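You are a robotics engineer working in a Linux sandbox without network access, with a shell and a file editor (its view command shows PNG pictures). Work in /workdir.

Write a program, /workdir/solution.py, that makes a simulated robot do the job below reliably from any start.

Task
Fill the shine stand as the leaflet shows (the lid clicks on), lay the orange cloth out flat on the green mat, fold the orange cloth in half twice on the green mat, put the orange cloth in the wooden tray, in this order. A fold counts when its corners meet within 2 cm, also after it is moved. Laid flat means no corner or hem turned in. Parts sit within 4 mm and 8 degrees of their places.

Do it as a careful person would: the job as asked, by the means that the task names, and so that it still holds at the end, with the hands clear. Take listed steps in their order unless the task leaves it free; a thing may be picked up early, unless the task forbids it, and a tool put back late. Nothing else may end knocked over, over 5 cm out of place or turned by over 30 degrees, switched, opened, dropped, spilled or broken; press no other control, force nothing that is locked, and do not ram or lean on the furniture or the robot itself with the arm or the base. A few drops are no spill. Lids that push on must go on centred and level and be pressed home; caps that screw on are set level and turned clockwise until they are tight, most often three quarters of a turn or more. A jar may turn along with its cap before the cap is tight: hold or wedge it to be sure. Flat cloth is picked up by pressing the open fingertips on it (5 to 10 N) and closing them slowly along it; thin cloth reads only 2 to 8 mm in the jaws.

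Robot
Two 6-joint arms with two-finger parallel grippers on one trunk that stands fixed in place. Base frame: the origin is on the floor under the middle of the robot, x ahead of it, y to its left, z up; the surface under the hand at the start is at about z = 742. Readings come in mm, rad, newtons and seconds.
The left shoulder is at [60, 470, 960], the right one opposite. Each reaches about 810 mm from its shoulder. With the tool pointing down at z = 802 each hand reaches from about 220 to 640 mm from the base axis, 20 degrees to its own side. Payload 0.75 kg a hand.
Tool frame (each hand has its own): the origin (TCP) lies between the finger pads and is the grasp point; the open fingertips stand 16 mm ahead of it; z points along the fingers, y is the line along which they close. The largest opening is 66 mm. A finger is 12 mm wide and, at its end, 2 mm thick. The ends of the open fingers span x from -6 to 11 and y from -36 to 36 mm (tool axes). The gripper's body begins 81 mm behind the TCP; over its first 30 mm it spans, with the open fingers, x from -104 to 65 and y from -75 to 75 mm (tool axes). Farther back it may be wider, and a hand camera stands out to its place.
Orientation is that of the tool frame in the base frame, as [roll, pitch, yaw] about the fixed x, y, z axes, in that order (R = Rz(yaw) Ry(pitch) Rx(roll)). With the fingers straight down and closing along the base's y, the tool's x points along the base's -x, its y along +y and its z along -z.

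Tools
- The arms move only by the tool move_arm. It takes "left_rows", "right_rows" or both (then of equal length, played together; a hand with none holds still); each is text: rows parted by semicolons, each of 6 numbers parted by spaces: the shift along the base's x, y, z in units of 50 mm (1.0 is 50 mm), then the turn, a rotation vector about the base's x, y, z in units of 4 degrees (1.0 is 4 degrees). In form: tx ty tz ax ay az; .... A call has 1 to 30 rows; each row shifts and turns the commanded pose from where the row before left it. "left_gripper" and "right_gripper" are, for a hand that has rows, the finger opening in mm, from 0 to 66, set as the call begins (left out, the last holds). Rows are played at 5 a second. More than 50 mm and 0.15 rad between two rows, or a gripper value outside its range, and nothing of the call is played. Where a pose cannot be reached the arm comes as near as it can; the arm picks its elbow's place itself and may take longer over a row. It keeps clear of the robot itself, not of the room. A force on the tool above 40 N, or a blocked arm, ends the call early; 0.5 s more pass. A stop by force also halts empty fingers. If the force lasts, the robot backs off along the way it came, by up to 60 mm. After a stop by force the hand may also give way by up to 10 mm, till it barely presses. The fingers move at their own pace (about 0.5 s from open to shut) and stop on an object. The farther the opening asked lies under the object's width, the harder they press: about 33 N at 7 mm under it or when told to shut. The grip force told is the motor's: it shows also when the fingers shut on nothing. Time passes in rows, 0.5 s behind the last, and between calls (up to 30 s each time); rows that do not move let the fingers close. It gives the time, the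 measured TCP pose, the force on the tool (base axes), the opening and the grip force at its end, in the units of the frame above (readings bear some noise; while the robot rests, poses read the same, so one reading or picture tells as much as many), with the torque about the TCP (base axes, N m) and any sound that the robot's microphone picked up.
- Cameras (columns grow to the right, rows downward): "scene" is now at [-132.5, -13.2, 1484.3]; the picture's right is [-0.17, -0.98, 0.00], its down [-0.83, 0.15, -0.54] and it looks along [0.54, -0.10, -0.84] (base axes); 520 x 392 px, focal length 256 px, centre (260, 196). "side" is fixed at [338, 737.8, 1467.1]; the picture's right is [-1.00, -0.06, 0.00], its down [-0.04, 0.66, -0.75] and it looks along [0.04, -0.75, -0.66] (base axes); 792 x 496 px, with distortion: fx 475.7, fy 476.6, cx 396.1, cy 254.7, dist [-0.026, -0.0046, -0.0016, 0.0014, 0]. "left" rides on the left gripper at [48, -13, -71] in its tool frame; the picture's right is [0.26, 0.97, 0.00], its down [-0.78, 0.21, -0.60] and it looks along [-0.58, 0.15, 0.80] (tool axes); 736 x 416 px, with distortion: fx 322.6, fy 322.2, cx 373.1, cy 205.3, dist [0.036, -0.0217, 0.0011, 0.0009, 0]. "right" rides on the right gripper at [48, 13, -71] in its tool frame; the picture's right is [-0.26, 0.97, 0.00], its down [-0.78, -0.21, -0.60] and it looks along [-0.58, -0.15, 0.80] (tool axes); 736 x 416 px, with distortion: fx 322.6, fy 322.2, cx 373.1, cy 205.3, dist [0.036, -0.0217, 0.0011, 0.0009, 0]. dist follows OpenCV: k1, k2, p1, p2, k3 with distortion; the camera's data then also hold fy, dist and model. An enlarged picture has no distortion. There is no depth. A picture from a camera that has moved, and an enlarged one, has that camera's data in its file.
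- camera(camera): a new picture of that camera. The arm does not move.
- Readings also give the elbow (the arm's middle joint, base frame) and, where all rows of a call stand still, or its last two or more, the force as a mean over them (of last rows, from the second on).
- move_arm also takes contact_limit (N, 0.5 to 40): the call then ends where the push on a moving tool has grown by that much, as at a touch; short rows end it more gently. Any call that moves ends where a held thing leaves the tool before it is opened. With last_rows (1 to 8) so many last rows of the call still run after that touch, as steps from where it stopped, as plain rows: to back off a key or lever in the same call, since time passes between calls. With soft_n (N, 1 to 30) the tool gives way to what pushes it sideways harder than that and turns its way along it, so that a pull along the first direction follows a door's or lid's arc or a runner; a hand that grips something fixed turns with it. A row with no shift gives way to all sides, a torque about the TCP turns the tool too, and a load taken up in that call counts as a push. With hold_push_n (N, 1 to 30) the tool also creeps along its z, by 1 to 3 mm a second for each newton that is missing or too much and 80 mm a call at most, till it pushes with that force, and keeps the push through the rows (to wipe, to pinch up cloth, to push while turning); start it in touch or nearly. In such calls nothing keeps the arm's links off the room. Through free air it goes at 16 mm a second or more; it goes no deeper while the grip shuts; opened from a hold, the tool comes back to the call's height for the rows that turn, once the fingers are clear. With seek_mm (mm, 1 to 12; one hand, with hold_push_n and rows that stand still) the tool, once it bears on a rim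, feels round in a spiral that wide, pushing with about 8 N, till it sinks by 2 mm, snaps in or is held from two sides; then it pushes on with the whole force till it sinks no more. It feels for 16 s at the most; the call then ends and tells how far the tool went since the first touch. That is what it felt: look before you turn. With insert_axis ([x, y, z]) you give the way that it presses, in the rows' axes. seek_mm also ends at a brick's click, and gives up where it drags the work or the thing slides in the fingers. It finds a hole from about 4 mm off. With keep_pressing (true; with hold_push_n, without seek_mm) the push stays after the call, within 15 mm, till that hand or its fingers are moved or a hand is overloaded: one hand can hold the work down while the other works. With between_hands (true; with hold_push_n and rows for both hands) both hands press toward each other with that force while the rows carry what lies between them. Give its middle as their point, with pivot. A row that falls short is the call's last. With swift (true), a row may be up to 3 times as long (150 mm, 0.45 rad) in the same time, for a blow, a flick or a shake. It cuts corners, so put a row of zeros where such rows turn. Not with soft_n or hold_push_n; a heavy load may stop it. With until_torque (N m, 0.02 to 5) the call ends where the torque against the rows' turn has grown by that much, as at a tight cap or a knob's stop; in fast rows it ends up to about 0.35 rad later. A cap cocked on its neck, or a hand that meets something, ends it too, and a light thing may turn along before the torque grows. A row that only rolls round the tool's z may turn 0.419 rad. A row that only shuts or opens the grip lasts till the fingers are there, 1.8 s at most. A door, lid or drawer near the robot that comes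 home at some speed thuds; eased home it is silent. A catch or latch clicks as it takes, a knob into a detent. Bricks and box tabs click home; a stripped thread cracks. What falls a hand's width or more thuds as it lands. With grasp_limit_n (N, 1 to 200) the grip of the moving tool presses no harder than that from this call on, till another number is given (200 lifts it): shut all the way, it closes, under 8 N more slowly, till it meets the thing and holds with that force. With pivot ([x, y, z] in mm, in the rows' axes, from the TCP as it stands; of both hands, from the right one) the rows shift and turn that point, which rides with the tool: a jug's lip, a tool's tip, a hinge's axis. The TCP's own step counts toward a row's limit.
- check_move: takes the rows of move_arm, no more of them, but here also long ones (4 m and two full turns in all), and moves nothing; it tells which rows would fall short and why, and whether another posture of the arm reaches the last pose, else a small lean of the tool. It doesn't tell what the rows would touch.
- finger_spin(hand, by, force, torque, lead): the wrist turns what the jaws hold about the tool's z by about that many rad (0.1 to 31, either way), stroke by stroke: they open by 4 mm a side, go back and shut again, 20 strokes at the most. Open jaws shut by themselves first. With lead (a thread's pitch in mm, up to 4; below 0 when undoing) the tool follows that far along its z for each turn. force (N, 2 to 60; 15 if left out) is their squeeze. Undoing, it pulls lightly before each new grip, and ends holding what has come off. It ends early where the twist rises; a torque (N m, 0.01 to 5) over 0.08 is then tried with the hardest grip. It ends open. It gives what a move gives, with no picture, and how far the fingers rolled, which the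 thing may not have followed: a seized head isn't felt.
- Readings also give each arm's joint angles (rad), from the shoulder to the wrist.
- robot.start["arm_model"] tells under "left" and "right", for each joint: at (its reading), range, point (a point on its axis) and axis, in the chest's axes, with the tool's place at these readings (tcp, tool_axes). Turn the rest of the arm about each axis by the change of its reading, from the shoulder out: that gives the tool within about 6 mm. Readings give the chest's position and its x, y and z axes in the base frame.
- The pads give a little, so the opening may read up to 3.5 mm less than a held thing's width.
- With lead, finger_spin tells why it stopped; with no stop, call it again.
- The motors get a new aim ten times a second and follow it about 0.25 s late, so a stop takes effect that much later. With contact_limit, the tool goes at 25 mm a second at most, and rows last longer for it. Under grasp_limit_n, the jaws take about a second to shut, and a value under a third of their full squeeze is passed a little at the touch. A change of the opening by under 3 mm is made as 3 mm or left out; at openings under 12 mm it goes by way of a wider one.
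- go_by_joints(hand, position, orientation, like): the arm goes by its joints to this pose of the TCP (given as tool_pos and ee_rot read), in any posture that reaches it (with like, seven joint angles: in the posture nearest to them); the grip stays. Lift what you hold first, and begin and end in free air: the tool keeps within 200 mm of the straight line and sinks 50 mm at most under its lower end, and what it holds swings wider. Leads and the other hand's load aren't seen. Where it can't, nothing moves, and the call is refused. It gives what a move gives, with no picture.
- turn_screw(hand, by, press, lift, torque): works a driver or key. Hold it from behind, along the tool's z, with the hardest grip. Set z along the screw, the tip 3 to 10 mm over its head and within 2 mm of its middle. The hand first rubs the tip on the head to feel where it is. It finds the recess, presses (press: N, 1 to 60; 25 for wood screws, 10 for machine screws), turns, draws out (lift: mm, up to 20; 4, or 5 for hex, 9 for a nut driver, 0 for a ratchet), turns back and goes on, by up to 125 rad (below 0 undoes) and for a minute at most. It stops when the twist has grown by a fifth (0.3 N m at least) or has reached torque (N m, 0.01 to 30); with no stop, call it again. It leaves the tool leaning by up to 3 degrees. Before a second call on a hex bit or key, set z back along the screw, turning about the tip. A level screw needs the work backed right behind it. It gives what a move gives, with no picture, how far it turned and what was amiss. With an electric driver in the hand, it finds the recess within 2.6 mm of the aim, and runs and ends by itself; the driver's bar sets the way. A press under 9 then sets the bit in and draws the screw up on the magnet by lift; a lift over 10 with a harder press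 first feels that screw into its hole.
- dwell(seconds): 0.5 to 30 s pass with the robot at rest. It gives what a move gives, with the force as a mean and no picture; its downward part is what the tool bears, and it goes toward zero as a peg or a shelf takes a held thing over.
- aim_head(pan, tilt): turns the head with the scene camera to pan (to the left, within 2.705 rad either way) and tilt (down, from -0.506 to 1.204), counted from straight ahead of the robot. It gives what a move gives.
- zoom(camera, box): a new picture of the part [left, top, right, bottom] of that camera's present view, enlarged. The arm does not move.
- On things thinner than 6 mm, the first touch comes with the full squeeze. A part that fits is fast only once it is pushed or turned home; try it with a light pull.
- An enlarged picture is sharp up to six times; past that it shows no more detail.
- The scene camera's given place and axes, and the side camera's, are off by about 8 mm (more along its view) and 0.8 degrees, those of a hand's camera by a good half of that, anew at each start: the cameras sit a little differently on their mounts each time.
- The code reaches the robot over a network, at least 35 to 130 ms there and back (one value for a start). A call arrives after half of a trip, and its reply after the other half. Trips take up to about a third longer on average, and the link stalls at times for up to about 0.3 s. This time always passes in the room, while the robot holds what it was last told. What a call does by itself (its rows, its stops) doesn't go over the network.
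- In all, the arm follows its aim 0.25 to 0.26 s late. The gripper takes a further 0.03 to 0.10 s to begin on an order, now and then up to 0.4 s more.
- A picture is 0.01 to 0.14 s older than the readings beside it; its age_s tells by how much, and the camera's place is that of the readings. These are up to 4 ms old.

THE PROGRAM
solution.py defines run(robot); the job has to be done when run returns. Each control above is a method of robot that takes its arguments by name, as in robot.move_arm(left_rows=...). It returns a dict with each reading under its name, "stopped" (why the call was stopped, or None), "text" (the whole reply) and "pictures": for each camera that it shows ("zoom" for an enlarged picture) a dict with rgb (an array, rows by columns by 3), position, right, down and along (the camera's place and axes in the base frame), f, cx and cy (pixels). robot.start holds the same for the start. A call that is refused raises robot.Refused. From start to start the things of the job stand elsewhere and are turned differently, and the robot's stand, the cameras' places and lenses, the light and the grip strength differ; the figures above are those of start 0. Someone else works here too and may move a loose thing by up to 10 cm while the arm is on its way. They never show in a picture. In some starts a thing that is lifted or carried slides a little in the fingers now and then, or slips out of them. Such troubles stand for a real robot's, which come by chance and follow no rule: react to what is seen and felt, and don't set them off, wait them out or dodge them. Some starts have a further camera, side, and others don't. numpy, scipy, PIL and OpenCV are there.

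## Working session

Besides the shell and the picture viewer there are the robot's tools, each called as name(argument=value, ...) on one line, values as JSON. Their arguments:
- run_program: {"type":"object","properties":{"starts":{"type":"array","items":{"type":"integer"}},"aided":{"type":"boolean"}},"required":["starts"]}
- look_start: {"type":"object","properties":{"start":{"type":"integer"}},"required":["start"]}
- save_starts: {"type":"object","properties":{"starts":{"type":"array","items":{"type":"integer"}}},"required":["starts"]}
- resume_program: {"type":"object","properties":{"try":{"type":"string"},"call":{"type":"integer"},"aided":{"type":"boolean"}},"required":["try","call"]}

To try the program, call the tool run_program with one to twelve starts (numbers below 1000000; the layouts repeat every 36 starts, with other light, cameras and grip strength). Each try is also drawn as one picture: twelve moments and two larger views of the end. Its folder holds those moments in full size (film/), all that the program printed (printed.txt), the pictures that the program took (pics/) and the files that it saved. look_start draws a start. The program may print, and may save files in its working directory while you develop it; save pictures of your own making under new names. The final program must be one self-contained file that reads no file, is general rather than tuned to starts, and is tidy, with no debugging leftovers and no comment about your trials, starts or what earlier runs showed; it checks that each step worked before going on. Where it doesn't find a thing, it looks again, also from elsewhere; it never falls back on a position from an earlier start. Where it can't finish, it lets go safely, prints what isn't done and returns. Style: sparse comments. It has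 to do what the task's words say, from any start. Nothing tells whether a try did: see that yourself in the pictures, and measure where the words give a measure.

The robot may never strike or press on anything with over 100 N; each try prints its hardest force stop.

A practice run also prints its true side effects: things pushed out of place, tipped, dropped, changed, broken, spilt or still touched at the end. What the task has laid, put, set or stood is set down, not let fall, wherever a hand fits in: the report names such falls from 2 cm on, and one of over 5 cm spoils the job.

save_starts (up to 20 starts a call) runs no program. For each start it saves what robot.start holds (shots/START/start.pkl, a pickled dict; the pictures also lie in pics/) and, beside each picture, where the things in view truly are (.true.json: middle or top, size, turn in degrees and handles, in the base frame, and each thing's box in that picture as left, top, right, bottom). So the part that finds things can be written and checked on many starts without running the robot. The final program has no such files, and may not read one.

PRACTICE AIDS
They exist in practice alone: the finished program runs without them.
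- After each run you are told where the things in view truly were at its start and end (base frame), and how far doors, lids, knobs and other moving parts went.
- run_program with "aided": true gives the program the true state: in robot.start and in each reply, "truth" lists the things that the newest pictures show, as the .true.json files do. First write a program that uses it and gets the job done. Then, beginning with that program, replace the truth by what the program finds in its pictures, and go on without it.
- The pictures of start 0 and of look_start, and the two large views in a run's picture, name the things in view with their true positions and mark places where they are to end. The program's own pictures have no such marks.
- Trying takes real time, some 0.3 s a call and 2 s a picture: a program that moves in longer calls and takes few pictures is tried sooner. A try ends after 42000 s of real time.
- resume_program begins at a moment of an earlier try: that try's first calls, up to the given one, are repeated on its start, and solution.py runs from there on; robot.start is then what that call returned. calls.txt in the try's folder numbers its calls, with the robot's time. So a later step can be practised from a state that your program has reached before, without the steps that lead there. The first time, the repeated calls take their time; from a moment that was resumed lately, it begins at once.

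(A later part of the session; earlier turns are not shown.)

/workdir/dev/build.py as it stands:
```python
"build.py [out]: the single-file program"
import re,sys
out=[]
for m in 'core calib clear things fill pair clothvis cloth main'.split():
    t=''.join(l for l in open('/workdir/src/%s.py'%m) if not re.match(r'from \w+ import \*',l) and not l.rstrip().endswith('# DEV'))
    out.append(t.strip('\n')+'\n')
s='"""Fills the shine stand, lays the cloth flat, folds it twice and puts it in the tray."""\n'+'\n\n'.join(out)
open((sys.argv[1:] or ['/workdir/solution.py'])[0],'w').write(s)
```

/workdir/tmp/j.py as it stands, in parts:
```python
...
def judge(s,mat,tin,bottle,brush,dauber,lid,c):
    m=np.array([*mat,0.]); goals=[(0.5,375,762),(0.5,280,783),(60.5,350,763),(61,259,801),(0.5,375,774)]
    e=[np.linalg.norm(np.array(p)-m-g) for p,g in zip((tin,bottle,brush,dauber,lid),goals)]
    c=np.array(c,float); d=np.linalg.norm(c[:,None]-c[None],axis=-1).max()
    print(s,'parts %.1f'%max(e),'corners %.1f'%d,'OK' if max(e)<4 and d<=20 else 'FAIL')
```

```bash
cd /workdir && tail -40 runs/167_start1018/log.txt | cut -c1-300; cat dev/tuck6.py | head -80; cat src/main.py
```

```text
RESULT uncurl right
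is_flat [277,346,289,352] [4,2,2,2] [115,92,94,83] 0 1.004
RESULT right [[114,159,2],[127,-130,1],[-219,-160,1],[-236,120,15]] False
still 1205 31
is_flat [279,345,289,351] [4,2,2,2] [111,90,94,84] 0 1.001
still 1197 36
is_flat [279,346,289,350] [3,1,2,2] [115,94,94,84] 0 1.002
TEXT 45 left hand out of reach, approached as far as the arm can: row 1 (row 1: the arm can't take that pose from this posture; short by 0.0 mm and 0.052 rad)
TROUBLE a move was cut short
import sys; sys.path.insert(0,'/workdir/src')
from main import *
def ready(robot):
    rig,mat=resume(robot,'161_start1018/ready'); rig.take(rig.robot.dwell(seconds=.5))
    for a in rig.arms: a.restart(a.reading); rig.jump(a,a.home)
    virtual_stand(mat); rig.obstacles=list(VS)
    return rig,mat,Folding(rig,mat)
def look(f,name,close=True):
    s=f.see(); c=true_corners(f); k=s.extremes()[0]
    log('RESULT',name,'true',I(c-f.mat.p),'sides',I(norm(c-np.roll(c,-1,0))),'seen',I(k.p-f.mat.p),'flat',s.is_flat(0))
    snap(f.rig,name,k.p+[15,-15,0],70)
    if close:
        v=look_from_hand(f.rig,f.left,k.p,distance=150); f.rig.park()
        x,y=np.int32(v.project(k.p)); cv2.imwrite('v_%s_h.png'%name,np.uint8(np.clip(v.rgb[max(y-90,0):y+90,max(x-120,0):x+120,::-1],0,255)))
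    return s
def run(robot):
    rig,mat,f=ready(robot)
    try:
        s=f.see(); P['uncurl']=-1; s=f.uncurl(s); P['uncurl']=0; log('RESULT right',I(true_corners(f)-mat.p),s.is_flat())
        for step in (f.flatten,f.fold_once,f.turn,f.fold_again,f.pat):
            s=f.attempt(step,s); report(f,step.__name__,s)
    except Trouble as e: log('TROUBLE',e); let_go(rig)
    away(rig)
from fill import *
from cloth import *

# ---------------------------------------------------------------- the job

def get_ready(rig):
    """Finds the mat and calibrates the cameras and the hands on it."""
    for arm in rig.arms:
        rig.jump(arm, arm.home)
    mat = find_mat(rig)
    calibrate_hands(rig, mat)
    rig.park()
    return recentre(rig, mat)


def run(robot):
    robot = Proxy(robot)  # DEV
    rig = Rig(robot)
    to_do = ["fill the shine stand", "lay the cloth flat and fold it twice", "put the cloth in the tray"]
    try:
        mat = get_ready(rig)
        TM.append(np.array(robot.truth['green mat']['top'])); side_init(rig)  # DEV
        filling = Filling(rig, mat)
        filling.fill()
        to_do.pop(0)
        rig.obstacles = filling.solids()[1:]
        folding = Folding(rig, mat)
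        folding.fold()
        to_do.pop(0)
        folding.put_away()
        print("The job is done.")
        log('DONE')  # DEV
    except (Trouble, robot.Refused) as trouble:
        print("Stopped: %s. Not done: %s." % (trouble, "; ".join(to_do)))
        log('TROUBLE', trouble)  # DEV
        let_go(rig)
```

```bash
cd /workdir && cat src/pair.py; cat src/devlib.py | head -150; cat runs/167_start1018/calls.txt | sed -n 225,242p; ls runs/167_start1018/pics | tail
```

```text
from core import *
from clear import *

# ---------------------------------------------------------------- two hands on one hem

TILTS, ROLLS = np.radians(np.arange(-78, 79, 2.0)), np.radians(np.arange(-78, 79, 2.0))


def lean_costs(arm, tip, frame, side, tilt, roll):
    """For each tilt along the hem, the cost of the best lean across it with which the arm reaches tip."""
    tilts, rolls = np.meshgrid(TILTS, ROLLS, indexing="ij")
    back = np.stack([np.cos(tilts) * np.sin(rolls), np.sin(tilts), np.cos(tilts) * np.cos(rolls)], -1) @ frame.R.T
    excess = arm.overreach(tip + (HAND + FINGERTIP[2]) * back, -back)
    level = 400 if tip[2] < MAT_Z + 8 else 1
    weights = (1, level) if side % 2 else (level, 1)
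    cost = weights[0] * (tilts - tilt) ** 2 + weights[1] * (rolls - roll) ** 2 + 10 * excess
    return cost.min(1), ROLLS[cost.argmin(1)]


def finger_pose(frame, tip, side, tilt, roll):
    """The tool with its fingertips at tip and its bracket turned by side right angles from the frame's x."""
    axes = frame.R @ rot_y(roll) @ rot([-tilt, 0, 0]) @ rot_z(side * np.pi / 2) @ TOOL_DOWN
    return Pose(tip - axes @ FINGERTIP + 6 * abs(axes[2, 0]) * UP, axes)


def hand_at(arm, frame, spot, side, roll=0.0, tilt=0.0):
    tip = frame.apply(spot)
    costs, rolls = lean_costs(arm, tip, frame, side, tilt, roll)
    return finger_pose(frame, tip, side, TILTS[costs.argmin()], rolls[costs.argmin()])


def hands_at(arms, frame, spots, roll=0.0, sides=(1, -1), tilts=(0, 0)):
    """Poses for the hands on the frame's +y and -y side, leaning no more than reach and room ask."""
    tips = frame.apply(spots)
    height = tips[:, 2].min() - MAT_Z
    (first, rolls_a), (second, rolls_b) = (lean_costs(arm, tip, frame, side, tilt, roll)
                                           for arm, tip, side, tilt in zip(arms, tips, sides, tilts))
    a, b = np.meshgrid(TILTS, TILTS, indexing="ij")
    room = norm(tips[0] - tips[1]) * np.cos((a + b) / 2) + np.where(a > b, 90, 220) * (a - b) - 146
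    room -= 45 * (sides[0] == sides[1])
    grazing = np.maximum(np.maximum(a, -b) - 0.55 - height / 150, 0)
    i, j = np.unravel_index((first[:, None] + second + 0.02 * np.maximum(-room, 0) + 50 * grazing).argmin(), a.shape)
    return {arms[0]: finger_pose(frame, tips[0], sides[0], TILTS[i], rolls_a[i]),
            arms[1]: finger_pose(frame, tips[1], sides[1], TILTS[j], rolls_b[j])}
import os,pickle,time,sys
from core import *
np.set_printoptions(precision=1,suppress=True,linewidth=190)
class Proxy:
    "records every call, for offline work"
    def __init__(s,robot): s._r=robot; s.start=robot.start; s.Refused=robot.Refused; s.calls=[]; s.truth={t['name']:t for t in robot.start.get('truth',[])}
    def __getattr__(s,n):
        f=getattr(s._r,n)
        def g(**k):
            try: r=f(**k)
            except s.Refused as e: log('REFUSED',len(s.calls),n,e); raise
            s.calls.append((n,k,r))
            if r.get('pictures'): s.truth.update({t['name']:t for t in r.get('truth',[])})
            if r['stopped']: log('STOPPED',len(s.calls),r['stopped'])
            if not r.get('pictures'):
                for l in r['text'].split('\n'):
                    if not l.startswith(('t:','left_','right_','left joints','right joints','chest','head pan','stops so far')) and l.strip() and l!=r['stopped']: log('TEXT',len(s.calls),l[:200])
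            return r
        return g
_f=None
def log(*a,**k):
    global _f
    if _f is None: _f=open('log.txt','w')
    print(*a,file=_f,flush=True,**k)
def save_state(rig,name,**extra):
    r=rig.robot; rig.robot=None
    pickle.dump((rig,extra),open(name+'.pkl','wb')); rig.robot=r; log('state',name,'at call',len(r.calls))
def load_state(robot,path):
    rig,extra=pickle.load(open(path,'rb')); rig.robot=robot; rig.snaps=0; return rig,extra
def cloth_truth(rig,mat,tag=''):
    v=rig.head_view(mat.p-[25,0,0],310); t=rig.robot.truth['orange cloth']; c=np.array(t['own_corners'])
    log(tag,len(rig.robot.calls),'cloth',(c-at_height(mat.p,0)).astype(int).tolist(),t['lies_open'],t['top_z'],'sides',norm(c-np.roll(c,-1,0)))
    return c
def peek(rig,p,r=150):
    if 'side' not in SIDE: return
    v=SIDE['side']; c=v.project(p); h=r*v.scale(p)*np.array([1,.63])
    rig.robot.zoom(camera='side',box=[float(x) for x in np.r_[c-h,c+h]])
SIDE={}
def side_init(rig):
    try: SIDE['side']=View(rig.robot.camera(camera='side')['pictures']['side'])
    except Exception as e: log('no side',e)
S6=[1,1,1,57,57,57]
def st(rig,tag,*arms):
    log(tag,len(rig.robot.calls),*['%s %.1f %.1f %.1f F%d %d %d o%.1f'%(a.side[0],*a.aim.twist_to(a.pose)[:3],*a.force.round(),a.opening) for a in arms or rig.arms])
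def begin(robot):
    from calib import find_mat,calibrate_hands
    robot=Proxy(robot); rig=Rig(robot); path='/workdir/cache/%d.pkl'%start_no()
    if os.path.exists(path):
        old,ex=pickle.load(open(path,'rb')); mat,tm=ex['mat'],ex['true_mat']; rig.head=old.head
        for a,b in zip(rig.arms,old.arms): a.calibration=b.calibration; a.lead=b.lead
        for arm in rig.arms: rig.jump(arm,arm.home)
        rig.take(robot.aim_head(pan=-0.06,tilt=0.88)); rig.take(robot.dwell(seconds=.5))
        from calib import fit_grid
        rig.head=rig.head.placed(fit_grid(rig.head_view(mat.p-[25,0,0],310),mat,(8,4,2))[0].pose)
    else:
        for arm in rig.arms: rig.jump(arm,arm.home)
        mat=find_mat(rig); tm=np.array(robot.truth['green mat']['top'])
        calibrate_hands(rig,mat); rig.park(); save_state(rig,'cal',mat=mat,true_mat=tm)
    from calib import recentre
    mat=recentre(rig,mat); side_init(rig); TM.append(tm)
    return rig,mat
TM=[]
def resume(robot,path):
    rig,ex=load_state(Proxy(robot),'/workdir/runs/'+path+'.pkl'); TM.append(ex['true_mat']); side_init(rig); return rig,ex['mat']
def checkpoint(rig,mat,name): save_state(rig,name,mat=mat,true_mat=TM[0])
def start_no(): return int(os.getcwd().split('start')[-1].split('_')[0])
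def ctruth(rig,tag=''):
    t=rig.robot.truth.get('orange cloth')
    if not t or not TM: return
    c=np.array(t['own_corners'])-TM[0]
    log(tag,len(rig.robot.calls),'TRUE',c.astype(int).tolist(),t['lies_open'],t['top_z'],'sides',norm(c-np.roll(c,-1,0)))
    return c
NAMES={'wax tin':'small wax tin','tin lid':'blue tin lid','bottle':'white lotion bottle','dauber':'dauber','brush':'red shine brush'}
def ptruth(rig,mat,kind,pose):
    t=rig.robot.truth.get(NAMES[kind.name])
    if not t or not TM: return ''
    return 'TRUE %.1f %.1f %.1f t%d'%(*(mat.apply(np.array(t['centre'])-TM[0])-pose.apply([0,0,kind.height/2])),t['tilt'])
KEPT=[]
def keep(name,*a):
    KEPT.append(name); pickle.dump(a,open('k%02d %s.pkl'%(len(KEPT),name),'wb'))

_play=Rig.play
def _checked(self,paths,**k):
    from clear import hand_points,Solid
    from scipy.spatial import cKDTree
    P=hand_points(40); B=Solid(Pose([-120,0,0]),(300,700),0,870); n=len(next(iter(paths.values()))); gap=body=stand=999
    for i in list(range(0,n,2))+[n-1]:
        a,b=[(paths[x][i] if x in paths else x.aim).apply(P) for x in self.arms]
        gap=min(gap,cKDTree(a).query(b[::2],distance_upper_bound=60)[0].min()); body=min(body,B.distance(a).min(),B.distance(b).min())
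        if VS or self.obstacles: stand=min(stand,*[S.distance(np.r_[a,b]).min() for S in VS or self.obstacles])
    for a,ps in paths.items():
        q4=min(abs(a.joints_for(p)[4]) for p in ps); sp=max(norm(p.p-p.R[:,2]*HAND-a.shoulder-a.calibration[12:]) for p in ps)
        if q4<.2 or sp>598: log('TEXT sing',len(self.robot.calls),a.side,'q4 %.2f span %.0f'%(q4,sp),[(f.function,f.lineno) for f in __import__('inspect').stack() if f.function not in('go','carry','move','_checked','settle')][:2])
    if gap<1 or body<0 or stand<20: log('TEXT close',len(self.robot.calls),'gap %.0f body %.0f stand %.0f'%(gap,body,stand))
    return _play(self,paths,**k)
Rig.play=_checked
def spread(c,n):
    if c is None: return ''
    d=c[:,None]-c[None]
    if n==1: d=np.array([c[3]-c[0],c[2]-c[1]])
    return 'xy %.0f 3d %.0f'%(norm(d[...,:2]).max(),norm(d).max())+(' %s'%d.astype(int).tolist() if n==1 else '')
def snap(rig,name,point,radius):
    v=rig.head_view(point,radius); cv2.imwrite('v_%s.png'%name,np.uint8(np.clip(v.rgb[...,::-1],0,255))); return v
def sidesnap(rig,name,p,r):
    if 'side' not in SIDE: return
    v=SIDE['side']; c=v.project(p); h=r*v.scale(p)*np.array([1,.63])
    cv2.imwrite('v_%s.png'%name,rig.robot.zoom(camera='side',box=[float(x) for x in np.r_[c-h,c+h]])['pictures']['zoom']['rgb'][...,::-1])

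def true_corners(f): return f.mat.apply(np.array(f.rig.robot.truth['orange cloth']['own_corners'])-TM[0])
def I(v): return str(np.round(v).astype(int).tolist()).replace(' ','')
def note(f,name,shape,F,pts=()):
    cv2.imwrite('v_%s.png'%name,np.uint8(np.clip(shape.view.rgb[...,::-1],0,255))); c=true_corners(f); keep(name,shape.view,f.mat,F,c)
    log('NOTE',name,'FL,FR,NR,NL',I(F.local(c)),'seen',I(F.local(pts)[:,:2]) if len(pts) else '')

VS=[]
def virtual_stand(mat):
    from things import BOTTLE_POCKET,BUSH,TIN_POCKET,SLOT
    from clear import Solid,post
    S=mat@Pose([25.5,325,0])
    VS[:]=[Solid(S,(65,90),0,758),post(S.apply([*BOTTLE_POCKET,0]),16,818),post(S.apply([*BUSH,0]),13,854),post(S.apply([*TIN_POCKET,0]),27,782),Solid(S@Pose([*SLOT,0]),(17,55),0,780)]
def again(f,step,s):
    from cloth import Mishap
    for k in range(3):
        try: return step(s)
        except Mishap as e:
            log('TROUBLE',step.__name__,e)
            if 'pinch' not in str(e) and 'moved' not in str(e): raise
            f.rig.move({a:[a.aim.shifted(-UP*15*(a.opening<15))] for a in f.rig.arms},step=10)
            f.rig.move({a:[a.aim.shifted(UP*110)] for a in f.rig.arms},grip=40,step=15); f.rig.park(); s=f.see()
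    raise Trouble('gave up')

def away(rig):
    "fewer things in view at the end"
    rig.robot.aim_head(pan=-2.6,tilt=-.4)
    if min(a.opening for a in rig.arms)>15: rig.move({a:[a.tool(a.shoulder+[420,0,330],0,1.5)] for a in rig.arms})
Arm.cocked=False; Rig.obstacles=[]

def report(f,step,s):
    name=dict(spread='flat0',flatten='flat',fold_once='fold1',fold_again='fold2',stow='tray').get(step,step); c=true_corners(f)
    note(f,name,s,f.place if name=='fold2' else f.mat)
    if 'flat' in name: log('RESULT flat',f.rig.robot.truth['orange cloth']['lies_open'],I(norm(c-np.roll(c,-1,0))))
    if name=='fold1': log('RESULT f1',spread(c,1))
    if name=='fold2': log('RESULT f2',spread(c,2),I(f.place.local(c)))
    if name=='pat': log('RESULT pat',spread(c,2))
    if name=='face': log('RESULT face',spread(c,2))
    if name=='tray': log('RESULT stow',spread(c,2),I(f.mat.local(c)))
    else: checkpoint(f.rig,f.mat,name)
Arm.gains=None; View.gains=(1,1,1)
225 312.7 s move_arm
226 312.8 s zoom
227 314.0 s move_arm
228 315.0 s move_arm
229 316.0 s move_arm
230 318.0 s move_arm
231 321.4 s move_arm
232 321.5 s zoom
233 325.3 s move_arm
234 326.3 s move_arm
235 327.3 s move_arm
236 328.3 s move_arm
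237 330.5 s move_arm
238 331.4 s move_arm
239 337.2 s move_arm
240 339.4 s move_arm
241 340.2 s go_by_joints
242 342.8 s move_arm
246_zoom.json
246_zoom.png
250_zoom.json
250_zoom.png
257_zoom.json
257_zoom.png
262_zoom.json
262_zoom.png
268_zoom.json
268_zoom.png
```

```bash
cd /workdir && python3 dev/build.py solution.py && python3 dev/lint.py solution.py; cp solution.py dev/solution_168.py; rm -rf dev/src_168; cp -r src dev/src_168; wc -l solution.py; python3 -c "import solution; print('ok')"; grep -n "DEV\|log(\|truth\|open(" solution.py | head; cat tmp/j.py
```

```text
undefined set() lines 2409
2409 solution.py
ok
570:    light = np.log(view.rgb[..., :2].sum(2, dtype=np.float32) + 10)
867:    return np.log(blur(rgb, 0.7) + 8)
1041:        colours.append(np.log(sample(blur(view.rgb, 1.2), pixels) + 30))
1630:    logs = np.log(blur(unclipped(view), 0.8) + 8)
import numpy as np
def judge(s,mat,tin,bottle,brush,dauber,lid,c):
    m=np.array([*mat,0.]); goals=[(0.5,375,762),(0.5,280,783),(60.5,350,763),(61,259,801),(0.5,375,774)]
    e=[np.linalg.norm(np.array(p)-m-g) for p,g in zip((tin,bottle,brush,dauber,lid),goals)]
    c=np.array(c,float); d=np.linalg.norm(c[:,None]-c[None],axis=-1).max()
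    print(s,'parts %.1f'%max(e),'corners %.1f'%d,'OK' if max(e)<4 and d<=20 else 'FAIL')
```

run_program(starts=[1021,1022,1023,1024,1025,1026,1027,1028,1029,1030,1031,1032])

```text
start 1021: the program ran to its end; ended at 468 s after 299 calls; force stops 0; side effects: none; picture: runs/168_start1021/film.png
truly, at the start (base frame, mm): small wax tin middle [331.0, 129.0, 754.0], turned -23.0 degrees; white lotion bottle middle [351.0, 288.0, 775.0], turned -96.0 degrees; red shine brush middle [439.0, 118.0, 755.0], turned 20.0 degrees; dauber middle [455.0, 280.0, 797.0], turned -90.0 degrees; blue tin lid middle [340.0, 217.0, 745.0], turned -145.0 degrees; orange cloth middle [578.0, -201.0, 753.0], its own corners [[678.0, -114.0, 744.0], [723.0, -265.0, 743.0], [512.0, -332.0, 743.0], [418.0, -89.0, 743.0]], 52% lying open; green mat top [545.0, -150.0, 742.0], turned -90.0 degrees; wooden tray top [515.0, -500.0, 745.0], turned -90.0 degrees; steel shank middle [405.0, 400.0, 762.0], turned 0.0 degrees; cork filler middle [510.0, 400.0, 762.0], turned 0.0 degrees; pale heel lift middle [405.0, 491.0, 763.0], turned -90.0 degrees; dark heel lift middle [510.0, 491.0, 763.0], turned -90.0 degrees
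truly, at the end (base frame, mm): small wax tin middle [545.0, 226.0, 762.0], turned -9.0 degrees; white lotion bottle middle [545.0, 131.0, 783.0], turned -97.0 degrees; red shine brush middle [605.0, 201.0, 763.0], turned -90.0 degrees; dauber middle [606.0, 109.0, 801.0], turned -90.0 degrees; blue tin lid middle [545.0, 226.0, 774.0], turned 141.0 degrees; orange cloth middle [512.0, -499.0, 750.0], its own corners [[605.0, -426.0, 752.0], [595.0, -431.0, 746.0], [596.0, -432.0, 747.0], [592.0, -431.0, 750.0]], 26% lying open; green mat top [545.0, -150.0, 742.0], turned -90.0 degrees; wooden tray top [515.0, -500.0, 745.0], turned -90.0 degrees; pale heel lift middle [405.0, 491.0, 763.0], turned -90.0 degrees; steel shank middle [405.0, 400.0, 762.0], turned 0.0 degrees; dark heel lift middle [405.0, 586.0, 763.0], turned -90.0 degrees; dark heel lift middle [510.0, 491.0, 763.0], turned -90.0 degrees; cork filler middle [510.0, 400.0, 762.0], turned 0.0 degrees; wooden tray middle [515.0, -500.0, 753.0], turned -90.0 degrees; pale heel lift middle [510.0, 586.0, 763.0], turned -90.0 degrees; steel toe plate middle [616.0, 488.0, 761.0], turned -90.0 degrees
The job is done.

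start 1022: the program ran to its end; ended at 451 s after 292 calls; force stops 0; side effects: none; picture: runs/168_start1022/film.png
truly, at the start (base frame, mm): small wax tin middle [255.0, 252.0, 754.0], turned 127.0 degrees; white lotion bottle middle [319.0, 380.0, 775.0], turned 158.0 degrees; red shine brush middle [340.0, 201.0, 755.0], turned -108.0 degrees; dauber middle [355.0, 330.0, 797.0], turned -90.0 degrees; blue tin lid middle [245.0, 359.0, 745.0], turned -142.0 degrees; orange cloth middle [498.0, -142.0, 753.0], its own corners [[602.0, -55.0, 744.0], [644.0, -208.0, 743.0], [432.0, -278.0, 743.0], [331.0, -29.0, 743.0]], 53% lying open; green mat top [445.0, -100.0, 742.0], turned -90.0 degrees; wooden tray top [415.0, -450.0, 745.0], turned -90.0 degrees; cork filler middle [410.0, 450.0, 762.0], turned 0.0 degrees; steel shank middle [305.0, 450.0, 762.0], turned 0.0 degrees; dark heel lift middle [410.0, 541.0, 763.0], turned -90.0 degrees; steel toe plate middle [516.0, 538.0, 761.0], turned -90.0 degrees; pale heel lift middle [305.0, 541.0, 763.0], turned -90.0 degrees; pale heel lift middle [410.0, 636.0, 763.0], turned -90.0 degrees; ribbed top piece middle [515.0, 636.0, 763.0], turned -90.0 degrees; dark heel lift middle [305.0, 636.0, 763.0], turned -90.0 degrees
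truly, at the end (base frame, mm): small wax tin middle [445.0, 274.0, 762.0], turned 127.0 degrees; white lotion bottle middle [445.0, 181.0, 783.0], turned 172.0 degrees; red shine brush middle [506.0, 249.0, 763.0], turned -90.0 degrees; dauber middle [507.0, 159.0, 801.0], turned -90.0 degrees; blue tin lid middle [445.0, 274.0, 774.0], turned -171.0 degrees; orange cloth middle [409.0, -448.0, 750.0], its own corners [[501.0, -377.0, 752.0], [494.0, -382.0, 746.0], [500.0, -383.0, 747.0], [493.0, -385.0, 751.0]], 26% lying open; green mat top [445.0, -100.0, 742.0], turned -90.0 degrees; wooden tray top [415.0, -450.0, 745.0], turned -90.0 degrees; steel shank middle [305.0, 450.0, 762.0], turned 0.0 degrees; pale heel lift middle [305.0, 541.0, 763.0], turned -90.0 degrees; cork filler middle [410.0, 450.0, 762.0], turned 0.0 degrees; dark heel lift middle [410.0, 541.0, 763.0], turned -90.0 degrees; dark heel lift middle [305.0, 636.0, 763.0], turned -90.0 degrees; wooden tray middle [415.0, -450.0, 753.0], turned -90.0 degrees; pale heel lift middle [410.0, 636.0, 763.0], turned -90.0 degrees; steel toe plate middle [516.0, 538.0, 761.0], turned -90.0 degrees
The job is done.

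start 1023: the program ran to its end; ended at 471 s after 314 calls; force stops 0; side effects: none; picture: runs/168_start1023/film.png
truly, at the start (base frame, mm): small wax tin middle [305.0, 127.0, 754.0], turned -74.0 degrees; white lotion bottle middle [270.0, 372.0, 775.0], turned -58.0 degrees; red shine brush middle [381.0, 186.0, 755.0], turned 92.0 degrees; dauber middle [405.0, 280.0, 797.0], turned -90.0 degrees; blue tin lid middle [257.0, 281.0, 745.0], turned 35.0 degrees; orange cloth middle [462.0, -176.0, 753.0], its own corners [[552.0, -78.0, 743.0], [613.0, -224.0, 743.0], [409.0, -318.0, 743.0], [289.0, -78.0, 743.0]], 53% lying open; green mat top [495.0, -150.0, 742.0], turned -90.0 degrees; wooden tray top [465.0, -500.0, 745.0], turned -90.0 degrees; steel shank middle [355.0, 400.0, 762.0], turned 0.0 degrees; cork filler middle [460.0, 400.0, 762.0], turned 0.0 degrees; pale heel lift middle [355.0, 491.0, 763.0], turned -90.0 degrees
truly, at the end (base frame, mm): small wax tin middle [495.0, 226.0, 762.0], turned -42.0 degrees; white lotion bottle middle [496.0, 131.0, 783.0], turned -72.0 degrees; red shine brush middle [556.0, 200.0, 763.0], turned 90.0 degrees; dauber middle [556.0, 110.0, 801.0], turned -94.0 degrees; blue tin lid middle [495.0, 226.0, 774.0], turned 34.0 degrees; orange cloth middle [464.0, -495.0, 750.0], its own corners [[559.0, -427.0, 752.0], [548.0, -428.0, 746.0], [553.0, -430.0, 746.0], [545.0, -428.0, 750.0]], 26% lying open; green mat top [495.0, -150.0, 742.0], turned -90.0 degrees; wooden tray top [465.0, -500.0, 745.0], turned -90.0 degrees; pale heel lift middle [355.0, 491.0, 763.0], turned -90.0 degrees; steel shank middle [355.0, 400.0, 762.0], turned 0.0 degrees; dark heel lift middle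 [355.0, 586.0, 763.0], turned -90.0 degrees; dark heel lift middle [460.0, 491.0, 763.0], turned -90.0 degrees; cork filler middle [460.0, 400.0, 762.0], turned 0.0 degrees; wooden tray middle [465.0, -500.0, 753.0], turned -90.0 degrees; pale heel lift middle [460.0, 586.0, 763.0], turned -90.0 degrees; steel toe plate middle [566.0, 488.0, 761.0], turned -90.0 degrees
The job is done.

start 1024: the program ran to its end; ended at 545 s after 331 calls; force stops 0; side effects: none; picture: runs/168_start1024/film.png
truly, at the start (base frame, mm): small wax tin middle [370.0, 123.0, 754.0], turned -35.0 degrees; white lotion bottle middle [333.0, 211.0, 775.0], turned 98.0 degrees; red shine brush middle [457.0, 164.0, 755.0], turned -83.0 degrees; dauber middle [455.0, 280.0, 797.0], turned -90.0 degrees; blue tin lid middle [340.0, 331.0, 745.0], turned -174.0 degrees; orange cloth middle [585.0, -178.0, 753.0], its own corners [[694.0, -101.0, 744.0], [722.0, -257.0, 743.0], [508.0, -303.0, 743.0], [433.0, -51.0, 743.0]], 52% lying open; green mat top [545.0, -150.0, 742.0], turned -90.0 degrees; wooden tray top [515.0, -500.0, 745.0], turned -90.0 degrees; steel shank middle [405.0, 400.0, 762.0], turned 0.0 degrees; cork filler middle [510.0, 400.0, 762.0], turned 0.0 degrees; pale heel lift middle [405.0, 491.0, 763.0], turned -90.0 degrees
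truly, at the end (base frame, mm): small wax tin middle [545.0, 226.0, 762.0], turned -129.0 degrees; white lotion bottle middle [546.0, 131.0, 783.0], turned 113.0 degrees; red shine brush middle [605.0, 201.0, 763.0], turned -90.0 degrees; dauber middle [607.0, 109.0, 801.0], turned -90.0 degrees; blue tin lid middle [545.0, 226.0, 774.0], turned 141.0 degrees; orange cloth middle [512.0, -493.0, 750.0], its own corners [[604.0, -421.0, 750.0], [596.0, -426.0, 746.0], [598.0, -426.0, 748.0], [592.0, -424.0, 749.0]], 25% lying open; green mat top [545.0, -150.0, 742.0], turned -90.0 degrees; wooden tray top [515.0, -500.0, 745.0], turned -90.0 degrees; pale heel lift middle [405.0, 491.0, 763.0], turned -90.0 degrees; steel shank middle [405.0, 400.0, 762.0], turned 0.0 degrees; dark heel lift middle [405.0, 586.0, 763.0], turned -90.0 degrees; dark heel lift middle [510.0, 491.0, 763.0], turned -90.0 degrees; cork filler middle [510.0, 400.0, 762.0], turned 0.0 degrees; wooden tray middle [515.0, -500.0, 753.0], turned -90.0 degrees; pale heel lift middle [510.0, 586.0, 763.0], turned -90.0 degrees; steel toe plate middle [616.0, 489.0, 761.0], turned -90.0 degrees
The job is done.

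start 1025: the program ran to its end; ended at 482 s after 313 calls; force stops 0; side effects: none; picture: runs/168_start1025/film.png
truly, at the start (base frame, mm): small wax tin middle [301.0, 134.0, 756.0], turned 109.0 degrees; white lotion bottle middle [295.0, 389.0, 775.0], turned -10.0 degrees; red shine brush middle [397.0, 216.0, 755.0], turned 93.0 degrees; dauber middle [405.0, 330.0, 797.0], turned -90.0 degrees; blue tin lid middle [315.0, 254.0, 745.0], turned 102.0 degrees; orange cloth middle [495.0, -129.0, 753.0], its own corners [[604.0, -54.0, 744.0], [631.0, -209.0, 743.0], [413.0, -253.0, 743.0], [347.0, 1.0, 743.0]], 52% lying open; green mat top [495.0, -100.0, 742.0], turned -90.0 degrees; wooden tray top [465.0, -450.0, 745.0], turned -90.0 degrees; steel shank middle [355.0, 450.0, 762.0], turned 0.0 degrees; wooden tray middle [465.0, -450.0, 753.0], turned -90.0 degrees; cork filler middle [460.0, 450.0, 762.0], turned 0.0 degrees
truly, at the end (base frame, mm): small wax tin middle [495.0, 276.0, 762.0], turned 143.0 degrees; white lotion bottle middle [495.0, 181.0, 783.0], turned -24.0 degrees; red shine brush middle [555.0, 250.0, 763.0], turned 90.0 degrees; dauber middle [554.0, 160.0, 801.0], turned -105.0 degrees; blue tin lid middle [495.0, 276.0, 774.0], turned 118.0 degrees; orange cloth middle [460.0, -443.0, 750.0], its own corners [[552.0, -374.0, 752.0], [546.0, -376.0, 746.0], [551.0, -379.0, 746.0], [541.0, -378.0, 750.0]], 25% lying open; green mat top [495.0, -100.0, 742.0], turned -90.0 degrees; wooden tray top [465.0, -450.0, 745.0], turned -90.0 degrees; steel shank middle [355.0, 450.0, 762.0], turned 0.0 degrees; pale heel lift middle [355.0, 541.0, 763.0], turned -90.0 degrees; cork filler middle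 [460.0, 450.0, 762.0], turned 0.0 degrees; dark heel lift middle [460.0, 541.0, 763.0], turned -90.0 degrees; dark heel lift middle [355.0, 636.0, 763.0], turned -90.0 degrees; wooden tray middle [465.0, -450.0, 753.0], turned -90.0 degrees; pale heel lift middle [460.0, 636.0, 763.0], turned -90.0 degrees; steel toe plate middle [566.0, 538.0, 761.0], turned -90.0 degrees
The job is done.

start 1026: the program ran to its end; ended at 484 s after 321 calls; force stops 0; side effects: none; picture: runs/168_start1026/film.png
truly, at the start (base frame, mm): small wax tin middle [309.0, 128.0, 755.0], turned -52.0 degrees; white lotion bottle middle [379.0, 377.0, 775.0], turned -4.0 degrees; red shine brush middle [442.0, 221.0, 755.0], turned -62.0 degrees; dauber middle [455.0, 330.0, 797.0], turned -90.0 degrees; blue tin lid middle [343.0, 265.0, 745.0], turned 143.0 degrees; orange cloth middle [569.0, -108.0, 753.0], its own corners [[666.0, -17.0, 744.0], [716.0, -166.0, 743.0], [504.0, -244.0, 743.0], [402.0, -3.0, 743.0]], 52% lying open; green mat top [545.0, -100.0, 742.0], turned -90.0 degrees; wooden tray top [515.0, -450.0, 745.0], turned -90.0 degrees; steel shank middle [405.0, 450.0, 762.0], turned 0.0 degrees; cork filler middle [510.0, 450.0, 762.0], turned 0.0 degrees; pale heel lift middle [405.0, 541.0, 763.0], turned -90.0 degrees; wooden tray middle [515.0, -450.0, 753.0], turned -90.0 degrees
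truly, at the end (base frame, mm): small wax tin middle [545.0, 276.0, 762.0], turned -31.0 degrees; white lotion bottle middle [545.0, 181.0, 783.0], turned -19.0 degrees; red shine brush middle [605.0, 251.0, 763.0], turned -90.0 degrees; dauber middle [605.0, 158.0, 801.0], turned -105.0 degrees; blue tin lid middle [545.0, 276.0, 774.0], turned 157.0 degrees; orange cloth middle [513.0, -440.0, 750.0], its own corners [[600.0, -364.0, 750.0], [594.0, -367.0, 746.0], [595.0, -369.0, 747.0], [589.0, -371.0, 749.0]], 26% lying open; green mat top [545.0, -100.0, 742.0], turned -90.0 degrees; wooden tray top [515.0, -450.0, 745.0], turned -90.0 degrees; steel shank middle [405.0, 450.0, 762.0], turned 0.0 degrees; pale heel lift middle [405.0, 541.0, 763.0], turned -90.0 degrees; dark heel lift middle [405.0, 636.0, 763.0], turned -90.0 degrees; cork filler middle [510.0, 450.0, 762.0], turned 0.0 degrees; dark heel lift middle [510.0, 541.0, 763.0], turned -90.0 degrees; wooden tray middle [515.0, -450.0, 753.0], turned -90.0 degrees; pale heel lift middle [510.0, 636.0, 763.0], turned -90.0 degrees; steel toe plate middle [616.0, 538.0, 761.0], turned -90.0 degrees
The job is done.

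start 1027: the program ran to its end; ended at 467 s after 307 calls; force stops 0; side effects: none; picture: runs/168_start1027/film.png
truly, at the start (base frame, mm): small wax tin middle [318.0, 199.0, 754.0], turned -134.0 degrees; white lotion bottle middle [292.0, 369.0, 775.0], turned 141.0 degrees; red shine brush middle [412.0, 227.0, 755.0], turned -85.0 degrees; dauber middle [405.0, 330.0, 797.0], turned -90.0 degrees; blue tin lid middle [334.0, 298.0, 745.0], turned -5.0 degrees; orange cloth middle [504.0, -102.0, 753.0], its own corners [[609.0, -20.0, 744.0], [644.0, -175.0, 743.0], [425.0, -231.0, 743.0], [354.0, 23.0, 743.0]], 52% lying open; green mat top [495.0, -100.0, 742.0], turned -90.0 degrees; wooden tray top [465.0, -450.0, 745.0], turned -90.0 degrees; cork filler middle [460.0, 450.0, 762.0], turned 0.0 degrees; steel shank middle [355.0, 450.0, 762.0], turned 0.0 degrees; dark heel lift middle [460.0, 541.0, 763.0], turned -90.0 degrees; pale heel lift middle [355.0, 541.0, 763.0], turned -90.0 degrees; steel toe plate middle [566.0, 538.0, 761.0], turned -90.0 degrees; pale heel lift middle [460.0, 636.0, 763.0], turned -90.0 degrees; dark heel lift middle [355.0, 636.0, 763.0], turned -90.0 degrees; ribbed top piece middle [565.0, 636.0, 763.0], turned -90.0 degrees
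truly, at the end (base frame, mm): small wax tin middle [495.0, 276.0, 762.0], turned -100.0 degrees; white lotion bottle middle [495.0, 181.0, 783.0], turned 127.0 degrees; red shine brush middle [555.0, 249.0, 763.0], turned -90.0 degrees; dauber middle [556.0, 159.0, 801.0], turned -104.0 degrees; blue tin lid middle [495.0, 276.0, 774.0], turned 85.0 degrees; orange cloth middle [462.0, -442.0, 750.0], its own corners [[551.0, -366.0, 750.0], [545.0, -371.0, 746.0], [547.0, -374.0, 747.0], [538.0, -374.0, 749.0]], 25% lying open; green mat top [495.0, -100.0, 742.0], turned -90.0 degrees; wooden tray top [465.0, -450.0, 745.0], turned -90.0 degrees; steel shank middle [355.0, 450.0, 762.0], turned 0.0 degrees; pale heel lift middle [355.0, 541.0, 763.0], turned -90.0 degrees; cork filler middle [460.0, 450.0, 762.0], turned 0.0 degrees; dark heel lift middle [460.0, 541.0, 763.0], turned -90.0 degrees; dark heel lift middle [355.0, 636.0, 763.0], turned -90.0 degrees; wooden tray middle [465.0, -450.0, 753.0], turned -90.0 degrees; pale heel lift middle [460.0, 636.0, 763.0], turned -90.0 degrees; steel toe plate middle [566.0, 538.0, 761.0], turned -90.0 degrees
The job is done.

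start 1028: the program ran to its end; ended at 478 s after 310 calls; force stops 0; side effects: none; picture: runs/168_start1028/film.png
truly, at the start (base frame, mm): small wax tin middle [304.0, 150.0, 754.0], turned -66.0 degrees; white lotion bottle middle [517.0, 357.0, 775.0], turned -117.0 degrees; red shine brush middle [428.0, 188.0, 755.0], turned 83.0 degrees; dauber middle [405.0, 330.0, 797.0], turned -90.0 degrees; blue tin lid middle [327.0, 354.0, 745.0], turned 105.0 degrees; orange cloth middle [508.0, -118.0, 753.0], its own corners [[602.0, -26.0, 744.0], [654.0, -175.0, 743.0], [445.0, -255.0, 743.0], [343.0, -8.0, 743.0]], 53% lying open; green mat top [495.0, -100.0, 742.0], turned -90.0 degrees; wooden tray top [465.0, -450.0, 745.0], turned -90.0 degrees; steel shank middle [355.0, 450.0, 762.0], turned 0.0 degrees; cork filler middle [460.0, 450.0, 762.0], turned 0.0 degrees; pale heel lift middle [355.0, 541.0, 763.0], turned -90.0 degrees; dark heel lift middle [460.0, 541.0, 763.0], turned -90.0 degrees; steel toe plate middle [566.0, 538.0, 761.0], turned -90.0 degrees
truly, at the end (base frame, mm): small wax tin middle [495.0, 276.0, 762.0], turned -67.0 degrees; white lotion bottle middle [495.0, 181.0, 783.0], turned -132.0 degrees; red shine brush middle [556.0, 250.0, 763.0], turned 90.0 degrees; dauber middle [556.0, 159.0, 801.0], turned -94.0 degrees; blue tin lid middle [495.0, 276.0, 774.0], turned -134.0 degrees; orange cloth middle [459.0, -446.0, 750.0], its own corners [[551.0, -374.0, 754.0], [544.0, -379.0, 746.0], [549.0, -378.0, 747.0], [537.0, -377.0, 751.0]], 26% lying open; green mat top [495.0, -100.0, 742.0], turned -90.0 degrees; wooden tray top [465.0, -450.0, 745.0], turned -90.0 degrees; steel shank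 middle [355.0, 450.0, 762.0], turned 0.0 degrees; pale heel lift middle [355.0, 541.0, 763.0], turned -90.0 degrees; dark heel lift middle [355.0, 636.0, 763.0], turned -90.0 degrees; cork filler middle [460.0, 450.0, 762.0], turned 0.0 degrees; dark heel lift middle [460.0, 541.0, 763.0], turned -90.0 degrees; wooden tray middle [465.0, -450.0, 753.0], turned -90.0 degrees; pale heel lift middle [460.0, 636.0, 763.0], turned -90.0 degrees; steel toe plate middle [566.0, 538.0, 761.0], turned -90.0 degrees
The job is done.

start 1029: the program ran to its end; ended at 460 s after 295 calls; force stops 0; side effects: none; picture: runs/168_start1029/film.png
truly, at the start (base frame, mm): small wax tin middle [263.0, 261.0, 754.0], turned -178.0 degrees; white lotion bottle middle [271.0, 358.0, 775.0], turned 65.0 degrees; red shine brush middle [311.0, 144.0, 756.0], turned -54.0 degrees; dauber middle [355.0, 330.0, 797.0], turned -90.0 degrees; blue tin lid middle [341.0, 248.0, 745.0], turned 174.0 degrees; orange cloth middle [474.0, -115.0, 753.0], its own corners [[588.0, -46.0, 744.0], [605.0, -203.0, 743.0], [386.0, -232.0, 743.0], [335.0, 23.0, 743.0]], 52% lying open; green mat top [445.0, -100.0, 742.0], turned -90.0 degrees; wooden tray top [415.0, -450.0, 745.0], turned -90.0 degrees; cork filler middle [410.0, 450.0, 762.0], turned 0.0 degrees; steel shank middle [305.0, 450.0, 762.0], turned 0.0 degrees; dark heel lift middle [410.0, 541.0, 763.0], turned -90.0 degrees; pale heel lift middle [305.0, 541.0, 763.0], turned -90.0 degrees
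truly, at the end (base frame, mm): small wax tin middle [445.0, 276.0, 762.0], turned -162.0 degrees; white lotion bottle middle [445.0, 181.0, 783.0], turned 50.0 degrees; red shine brush middle [505.0, 251.0, 763.0], turned -90.0 degrees; dauber middle [506.0, 159.0, 801.0], turned -91.0 degrees; blue tin lid middle [445.0, 276.0, 774.0], turned -155.0 degrees; orange cloth middle [413.0, -446.0, 750.0], its own corners [[502.0, -372.0, 752.0], [495.0, -372.0, 746.0], [496.0, -373.0, 747.0], [489.0, -377.0, 750.0]], 25% lying open; green mat top [445.0, -100.0, 742.0], turned -90.0 degrees; wooden tray top [415.0, -450.0, 745.0], turned -90.0 degrees; steel shank middle [305.0, 450.0, 762.0], turned 0.0 degrees; pale heel lift middle [305.0, 541.0, 763.0], turned -90.0 degrees; cork filler middle [410.0, 450.0, 762.0], turned 0.0 degrees; dark heel lift middle [410.0, 541.0, 763.0], turned -90.0 degrees; wooden tray middle [415.0, -450.0, 753.0], turned -90.0 degrees; dark heel lift middle [305.0, 636.0, 763.0], turned -90.0 degrees; pale heel lift middle [410.0, 636.0, 763.0], turned -90.0 degrees; steel toe plate middle [516.0, 538.0, 761.0], turned -90.0 degrees
The job is done.

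start 1030: the program ran to its end; ended at 493 s after 315 calls; force stops 0; side effects: none; picture: runs/168_start1030/film.png
truly, at the start (base frame, mm): small wax tin middle [306.0, 192.0, 754.0], turned 103.0 degrees; white lotion bottle middle [352.0, 374.0, 775.0], turned 102.0 degrees; red shine brush middle [372.0, 220.0, 755.0], turned -90.0 degrees; dauber middle [405.0, 330.0, 797.0], turned -90.0 degrees; blue tin lid middle [430.0, 391.0, 745.0], turned 81.0 degrees; orange cloth middle [521.0, -115.0, 753.0], its own corners [[630.0, -37.0, 744.0], [658.0, -193.0, 743.0], [445.0, -240.0, 743.0], [374.0, 17.0, 743.0]], 52% lying open; green mat top [495.0, -100.0, 742.0], turned -90.0 degrees; wooden tray top [465.0, -450.0, 745.0], turned -90.0 degrees; steel shank middle [355.0, 450.0, 762.0], turned 0.0 degrees; cork filler middle [460.0, 450.0, 762.0], turned 0.0 degrees
truly, at the end (base frame, mm): small wax tin middle [495.0, 276.0, 762.0], turned 37.0 degrees; white lotion bottle middle [496.0, 180.0, 783.0], turned 87.0 degrees; red shine brush middle [555.0, 250.0, 763.0], turned -90.0 degrees; dauber middle [557.0, 159.0, 801.0], turned -110.0 degrees; blue tin lid middle [495.0, 276.0, 774.0], turned -23.0 degrees; orange cloth middle [463.0, -447.0, 750.0], its own corners [[552.0, -371.0, 751.0], [543.0, -373.0, 746.0], [544.0, -372.0, 747.0], [542.0, -382.0, 749.0]], 26% lying open; green mat top [495.0, -100.0, 742.0], turned -90.0 degrees; wooden tray top [465.0, -450.0, 745.0], turned -90.0 degrees; steel shank middle [355.0, 450.0, 762.0], turned 0.0 degrees; pale heel lift middle [355.0, 541.0, 763.0], turned -90.0 degrees; cork filler middle [460.0, 450.0, 762.0], turned 0.0 degrees; dark heel lift middle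 [355.0, 636.0, 763.0], turned -90.0 degrees; dark heel lift middle [460.0, 541.0, 763.0], turned -90.0 degrees; wooden tray middle [465.0, -450.0, 753.0], turned -90.0 degrees; pale heel lift middle [460.0, 636.0, 763.0], turned -90.0 degrees; steel toe plate middle [566.0, 538.0, 761.0], turned -90.0 degrees
The job is done.

start 1031: the program ran to its end; ended at 490 s after 313 calls; force stops 0; side effects: none; picture: runs/168_start1031/film.png
truly, at the start (base frame, mm): small wax tin middle [308.0, 257.0, 754.0], turned -176.0 degrees; white lotion bottle middle [306.0, 325.0, 775.0], turned 116.0 degrees; red shine brush middle [360.0, 151.0, 756.0], turned 107.0 degrees; dauber middle [405.0, 330.0, 797.0], turned -90.0 degrees; blue tin lid middle [415.0, 262.0, 745.0], turned -65.0 degrees; orange cloth middle [529.0, -64.0, 753.0], its own corners [[635.0, 16.0, 745.0], [668.0, -137.0, 743.0], [449.0, -192.0, 743.0], [382.0, 65.0, 743.0]], 53% lying open; green mat top [495.0, -100.0, 742.0], turned -90.0 degrees; wooden tray top [465.0, -450.0, 745.0], turned -90.0 degrees; steel shank middle [355.0, 450.0, 762.0], turned 0.0 degrees
truly, at the end (base frame, mm): small wax tin middle [495.0, 276.0, 762.0], turned -130.0 degrees; white lotion bottle middle [496.0, 181.0, 783.0], turned 116.0 degrees; red shine brush middle [556.0, 250.0, 763.0], turned 89.0 degrees; dauber middle [556.0, 159.0, 801.0], turned -108.0 degrees; blue tin lid middle [495.0, 276.0, 774.0], turned -93.0 degrees; orange cloth middle [464.0, -442.0, 750.0], its own corners [[556.0, -369.0, 751.0], [546.0, -372.0, 746.0], [548.0, -373.0, 747.0], [544.0, -378.0, 749.0]], 25% lying open; green mat top [495.0, -100.0, 742.0], turned -90.0 degrees; wooden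 tray top [465.0, -450.0, 745.0], turned -90.0 degrees; steel shank middle [355.0, 450.0, 762.0], turned 0.0 degrees; pale heel lift middle [355.0, 541.0, 763.0], turned -90.0 degrees; cork filler middle [460.0, 450.0, 762.0], turned 0.0 degrees; dark heel lift middle [355.0, 636.0, 763.0], turned -90.0 degrees; dark heel lift middle [460.0, 541.0, 763.0], turned -90.0 degrees; wooden tray middle [465.0, -450.0, 753.0], turned -90.0 degrees; pale heel lift middle [460.0, 636.0, 763.0], turned -90.0 degrees; steel toe plate middle [566.0, 538.0, 761.0], turned -90.0 degrees
The job is done.

start 1032: the program ran to its end; ended at 499 s after 325 calls; force stops 0; side effects: none; picture: runs/168_start1032/film.png
truly, at the start (base frame, mm): small wax tin middle [307.0, 170.0, 754.0], turned -86.0 degrees; white lotion bottle middle [352.0, 363.0, 775.0], turned 68.0 degrees; red shine brush middle [387.0, 196.0, 755.0], turned -93.0 degrees; dauber middle [405.0, 330.0, 797.0], turned -90.0 degrees; blue tin lid middle [304.0, 281.0, 745.0], turned -82.0 degrees; orange cloth middle [524.0, -139.0, 753.0], its own corners [[600.0, -29.0, 743.0], [681.0, -165.0, 743.0], [489.0, -285.0, 743.0], [337.0, -70.0, 743.0]], 53% lying open; green mat top [495.0, -100.0, 742.0], turned -90.0 degrees; wooden tray top [465.0, -450.0, 745.0], turned -90.0 degrees; steel shank middle [355.0, 450.0, 762.0], turned 0.0 degrees; cork filler middle [460.0, 450.0, 762.0], turned 0.0 degrees; pale heel lift middle [355.0, 541.0, 763.0], turned -90.0 degrees
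truly, at the end (base frame, mm): small wax tin middle [495.0, 275.0, 762.0], turned -55.0 degrees; white lotion bottle middle [494.0, 181.0, 783.0], turned 54.0 degrees; red shine brush middle [555.0, 251.0, 763.0], turned -90.0 degrees; dauber middle [556.0, 159.0, 801.0], turned -112.0 degrees; blue tin lid middle [495.0, 275.0, 774.0], turned -24.0 degrees; orange cloth middle [464.0, -441.0, 750.0], its own corners [[551.0, -366.0, 748.0], [549.0, -371.0, 746.0], [548.0, -371.0, 748.0], [540.0, -383.0, 752.0]], 25% lying open; green mat top [495.0, -100.0, 742.0], turned -90.0 degrees; wooden tray top [465.0, -450.0, 745.0], turned -90.0 degrees; steel shank middle [355.0, 450.0, 762.0], turned 0.0 degrees; pale heel lift middle [355.0, 541.0, 763.0], turned -90.0 degrees; cork filler middle [460.0, 450.0, 762.0], turned 0.0 degrees; dark heel lift middle [355.0, 636.0, 763.0], turned -90.0 degrees; dark heel lift middle [460.0, 541.0, 763.0], turned -90.0 degrees; wooden tray middle [465.0, -450.0, 753.0], turned -90.0 degrees; pale heel lift middle [460.0, 636.0, 763.0], turned -90.0 degrees; steel toe plate middle [566.0, 538.0, 761.0], turned -90.0 degrees
The job is done.
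```

```bash
cd /workdir && cmp solution.py dev/solution_168.py && echo same && PYTHONPATH=tmp python3 - <<'E'
from j import judge
judge(1021,(545,-150),(545,226,762),(545,131,783),(605,201,763),(606,109,801),(545,226,774),[[605,-426,752],[595,-431,746],[596,-432,747],[592,-431,750]])
judge(1022,(445,-100),(445,274,762),(445,181,783),(506,249,763),(507,159,801),(445,274,774),[[501,-377,752],[494,-382,746],[500,-383,747],[493,-385,751]])
judge(1023,(495,-150),(495,226,762),(496,131,783),(556,200,763),(556,110,801),(495,226,774),[[559,-427,752],[548,-428,746],[553,-430,746],[545,-428,750]])
judge(1024,(545,-150),(545,226,762),(546,131,783),(605,201,763),(607,109,801),(545,226,774),[[604,-421,750],[596,-426,746],[598,-426,748],[592,-424,749]])
judge(1025,(495,-100),(495,276,762),(495,181,783),(555,250,763),(554,160,801),(495,276,774),[[552,-374,752],[546,-376,746],[551,-379,746],[541,-378,750]])
judge(1026,(545,-100),(545,276,762),(545,181,783),(605,251,763),(605,158,801),(545,276,774),[[600,-364,750],[594,-367,746],[595,-369,747],[589,-371,749]])
judge(1027,(495,-100),(495,276,762),(495,181,783),(555,249,763),(556,159,801),(495,276,774),[[551,-366,750],[545,-371,746],[547,-374,747],[538,-374,749]])
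judge(1028,(495,-100),(495,276,762),(495,181,783),(556,250,763),(556,159,801),(495,276,774),[[551,-374,754],[544,-379,746],[549,-378,747],[537,-377,751]])
judge(1029,(445,-100),(445,276,762),(445,181,783),(505,251,763),(506,159,801),(445,276,774),[[502,-372,752],[495,-372,746],[496,-373,747],[489,-377,750]])
judge(1030,(495,-100),(495,276,762),(496,180,783),(555,250,763),(557,159,801),(495,276,774),[[552,-371,751],[543,-373,746],[544,-372,747],[542,-382,749]])
judge(1031,(495,-100),(495,276,762),(496,181,783),(556,250,763),(556,159,801),(495,276,774),[[556,-369,751],[546,-372,746],[548,-373,747],[544,-378,749]])
judge(1032,(495,-100),(495,275,762),(494,181,783),(555,251,763),(556,159,801),(495,275,774),[[551,-366,748],[549,-371,746],[548,-371,748],[540,-383,752]])
E
for s in $(seq 1021 1032); do echo "$s: $(cat runs/168_start$s/printed.txt | tr '\n' '|')"; done
```

```text
same
1021 parts 1.1 corners 14.1 OK
1022 parts 1.1 corners 11.4 OK
1023 parts 1.1 corners 14.2 OK
1024 parts 1.1 corners 12.4 OK
1025 parts 2.2 corners 11.9 OK
1026 parts 1.4 corners 13.1 OK
1027 parts 1.1 corners 15.3 OK
1028 parts 1.1 corners 14.6 OK
1029 parts 1.1 corners 14.1 OK
1030 parts 1.1 corners 15.0 OK
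1031 parts 1.1 corners 15.1 OK
1032 parts 1.8 corners 20.6 FAIL
1021: The job is done.|
1022: The job is done.|
1023: The job is done.|
1024: The job is done.|
1025: The job is done.|
1026: The job is done.|
1027: The job is done.|
1028: The job is done.|
1029: The job is done.|
1030: The job is done.|
1031: The job is done.|
1032: The job is done.|
```

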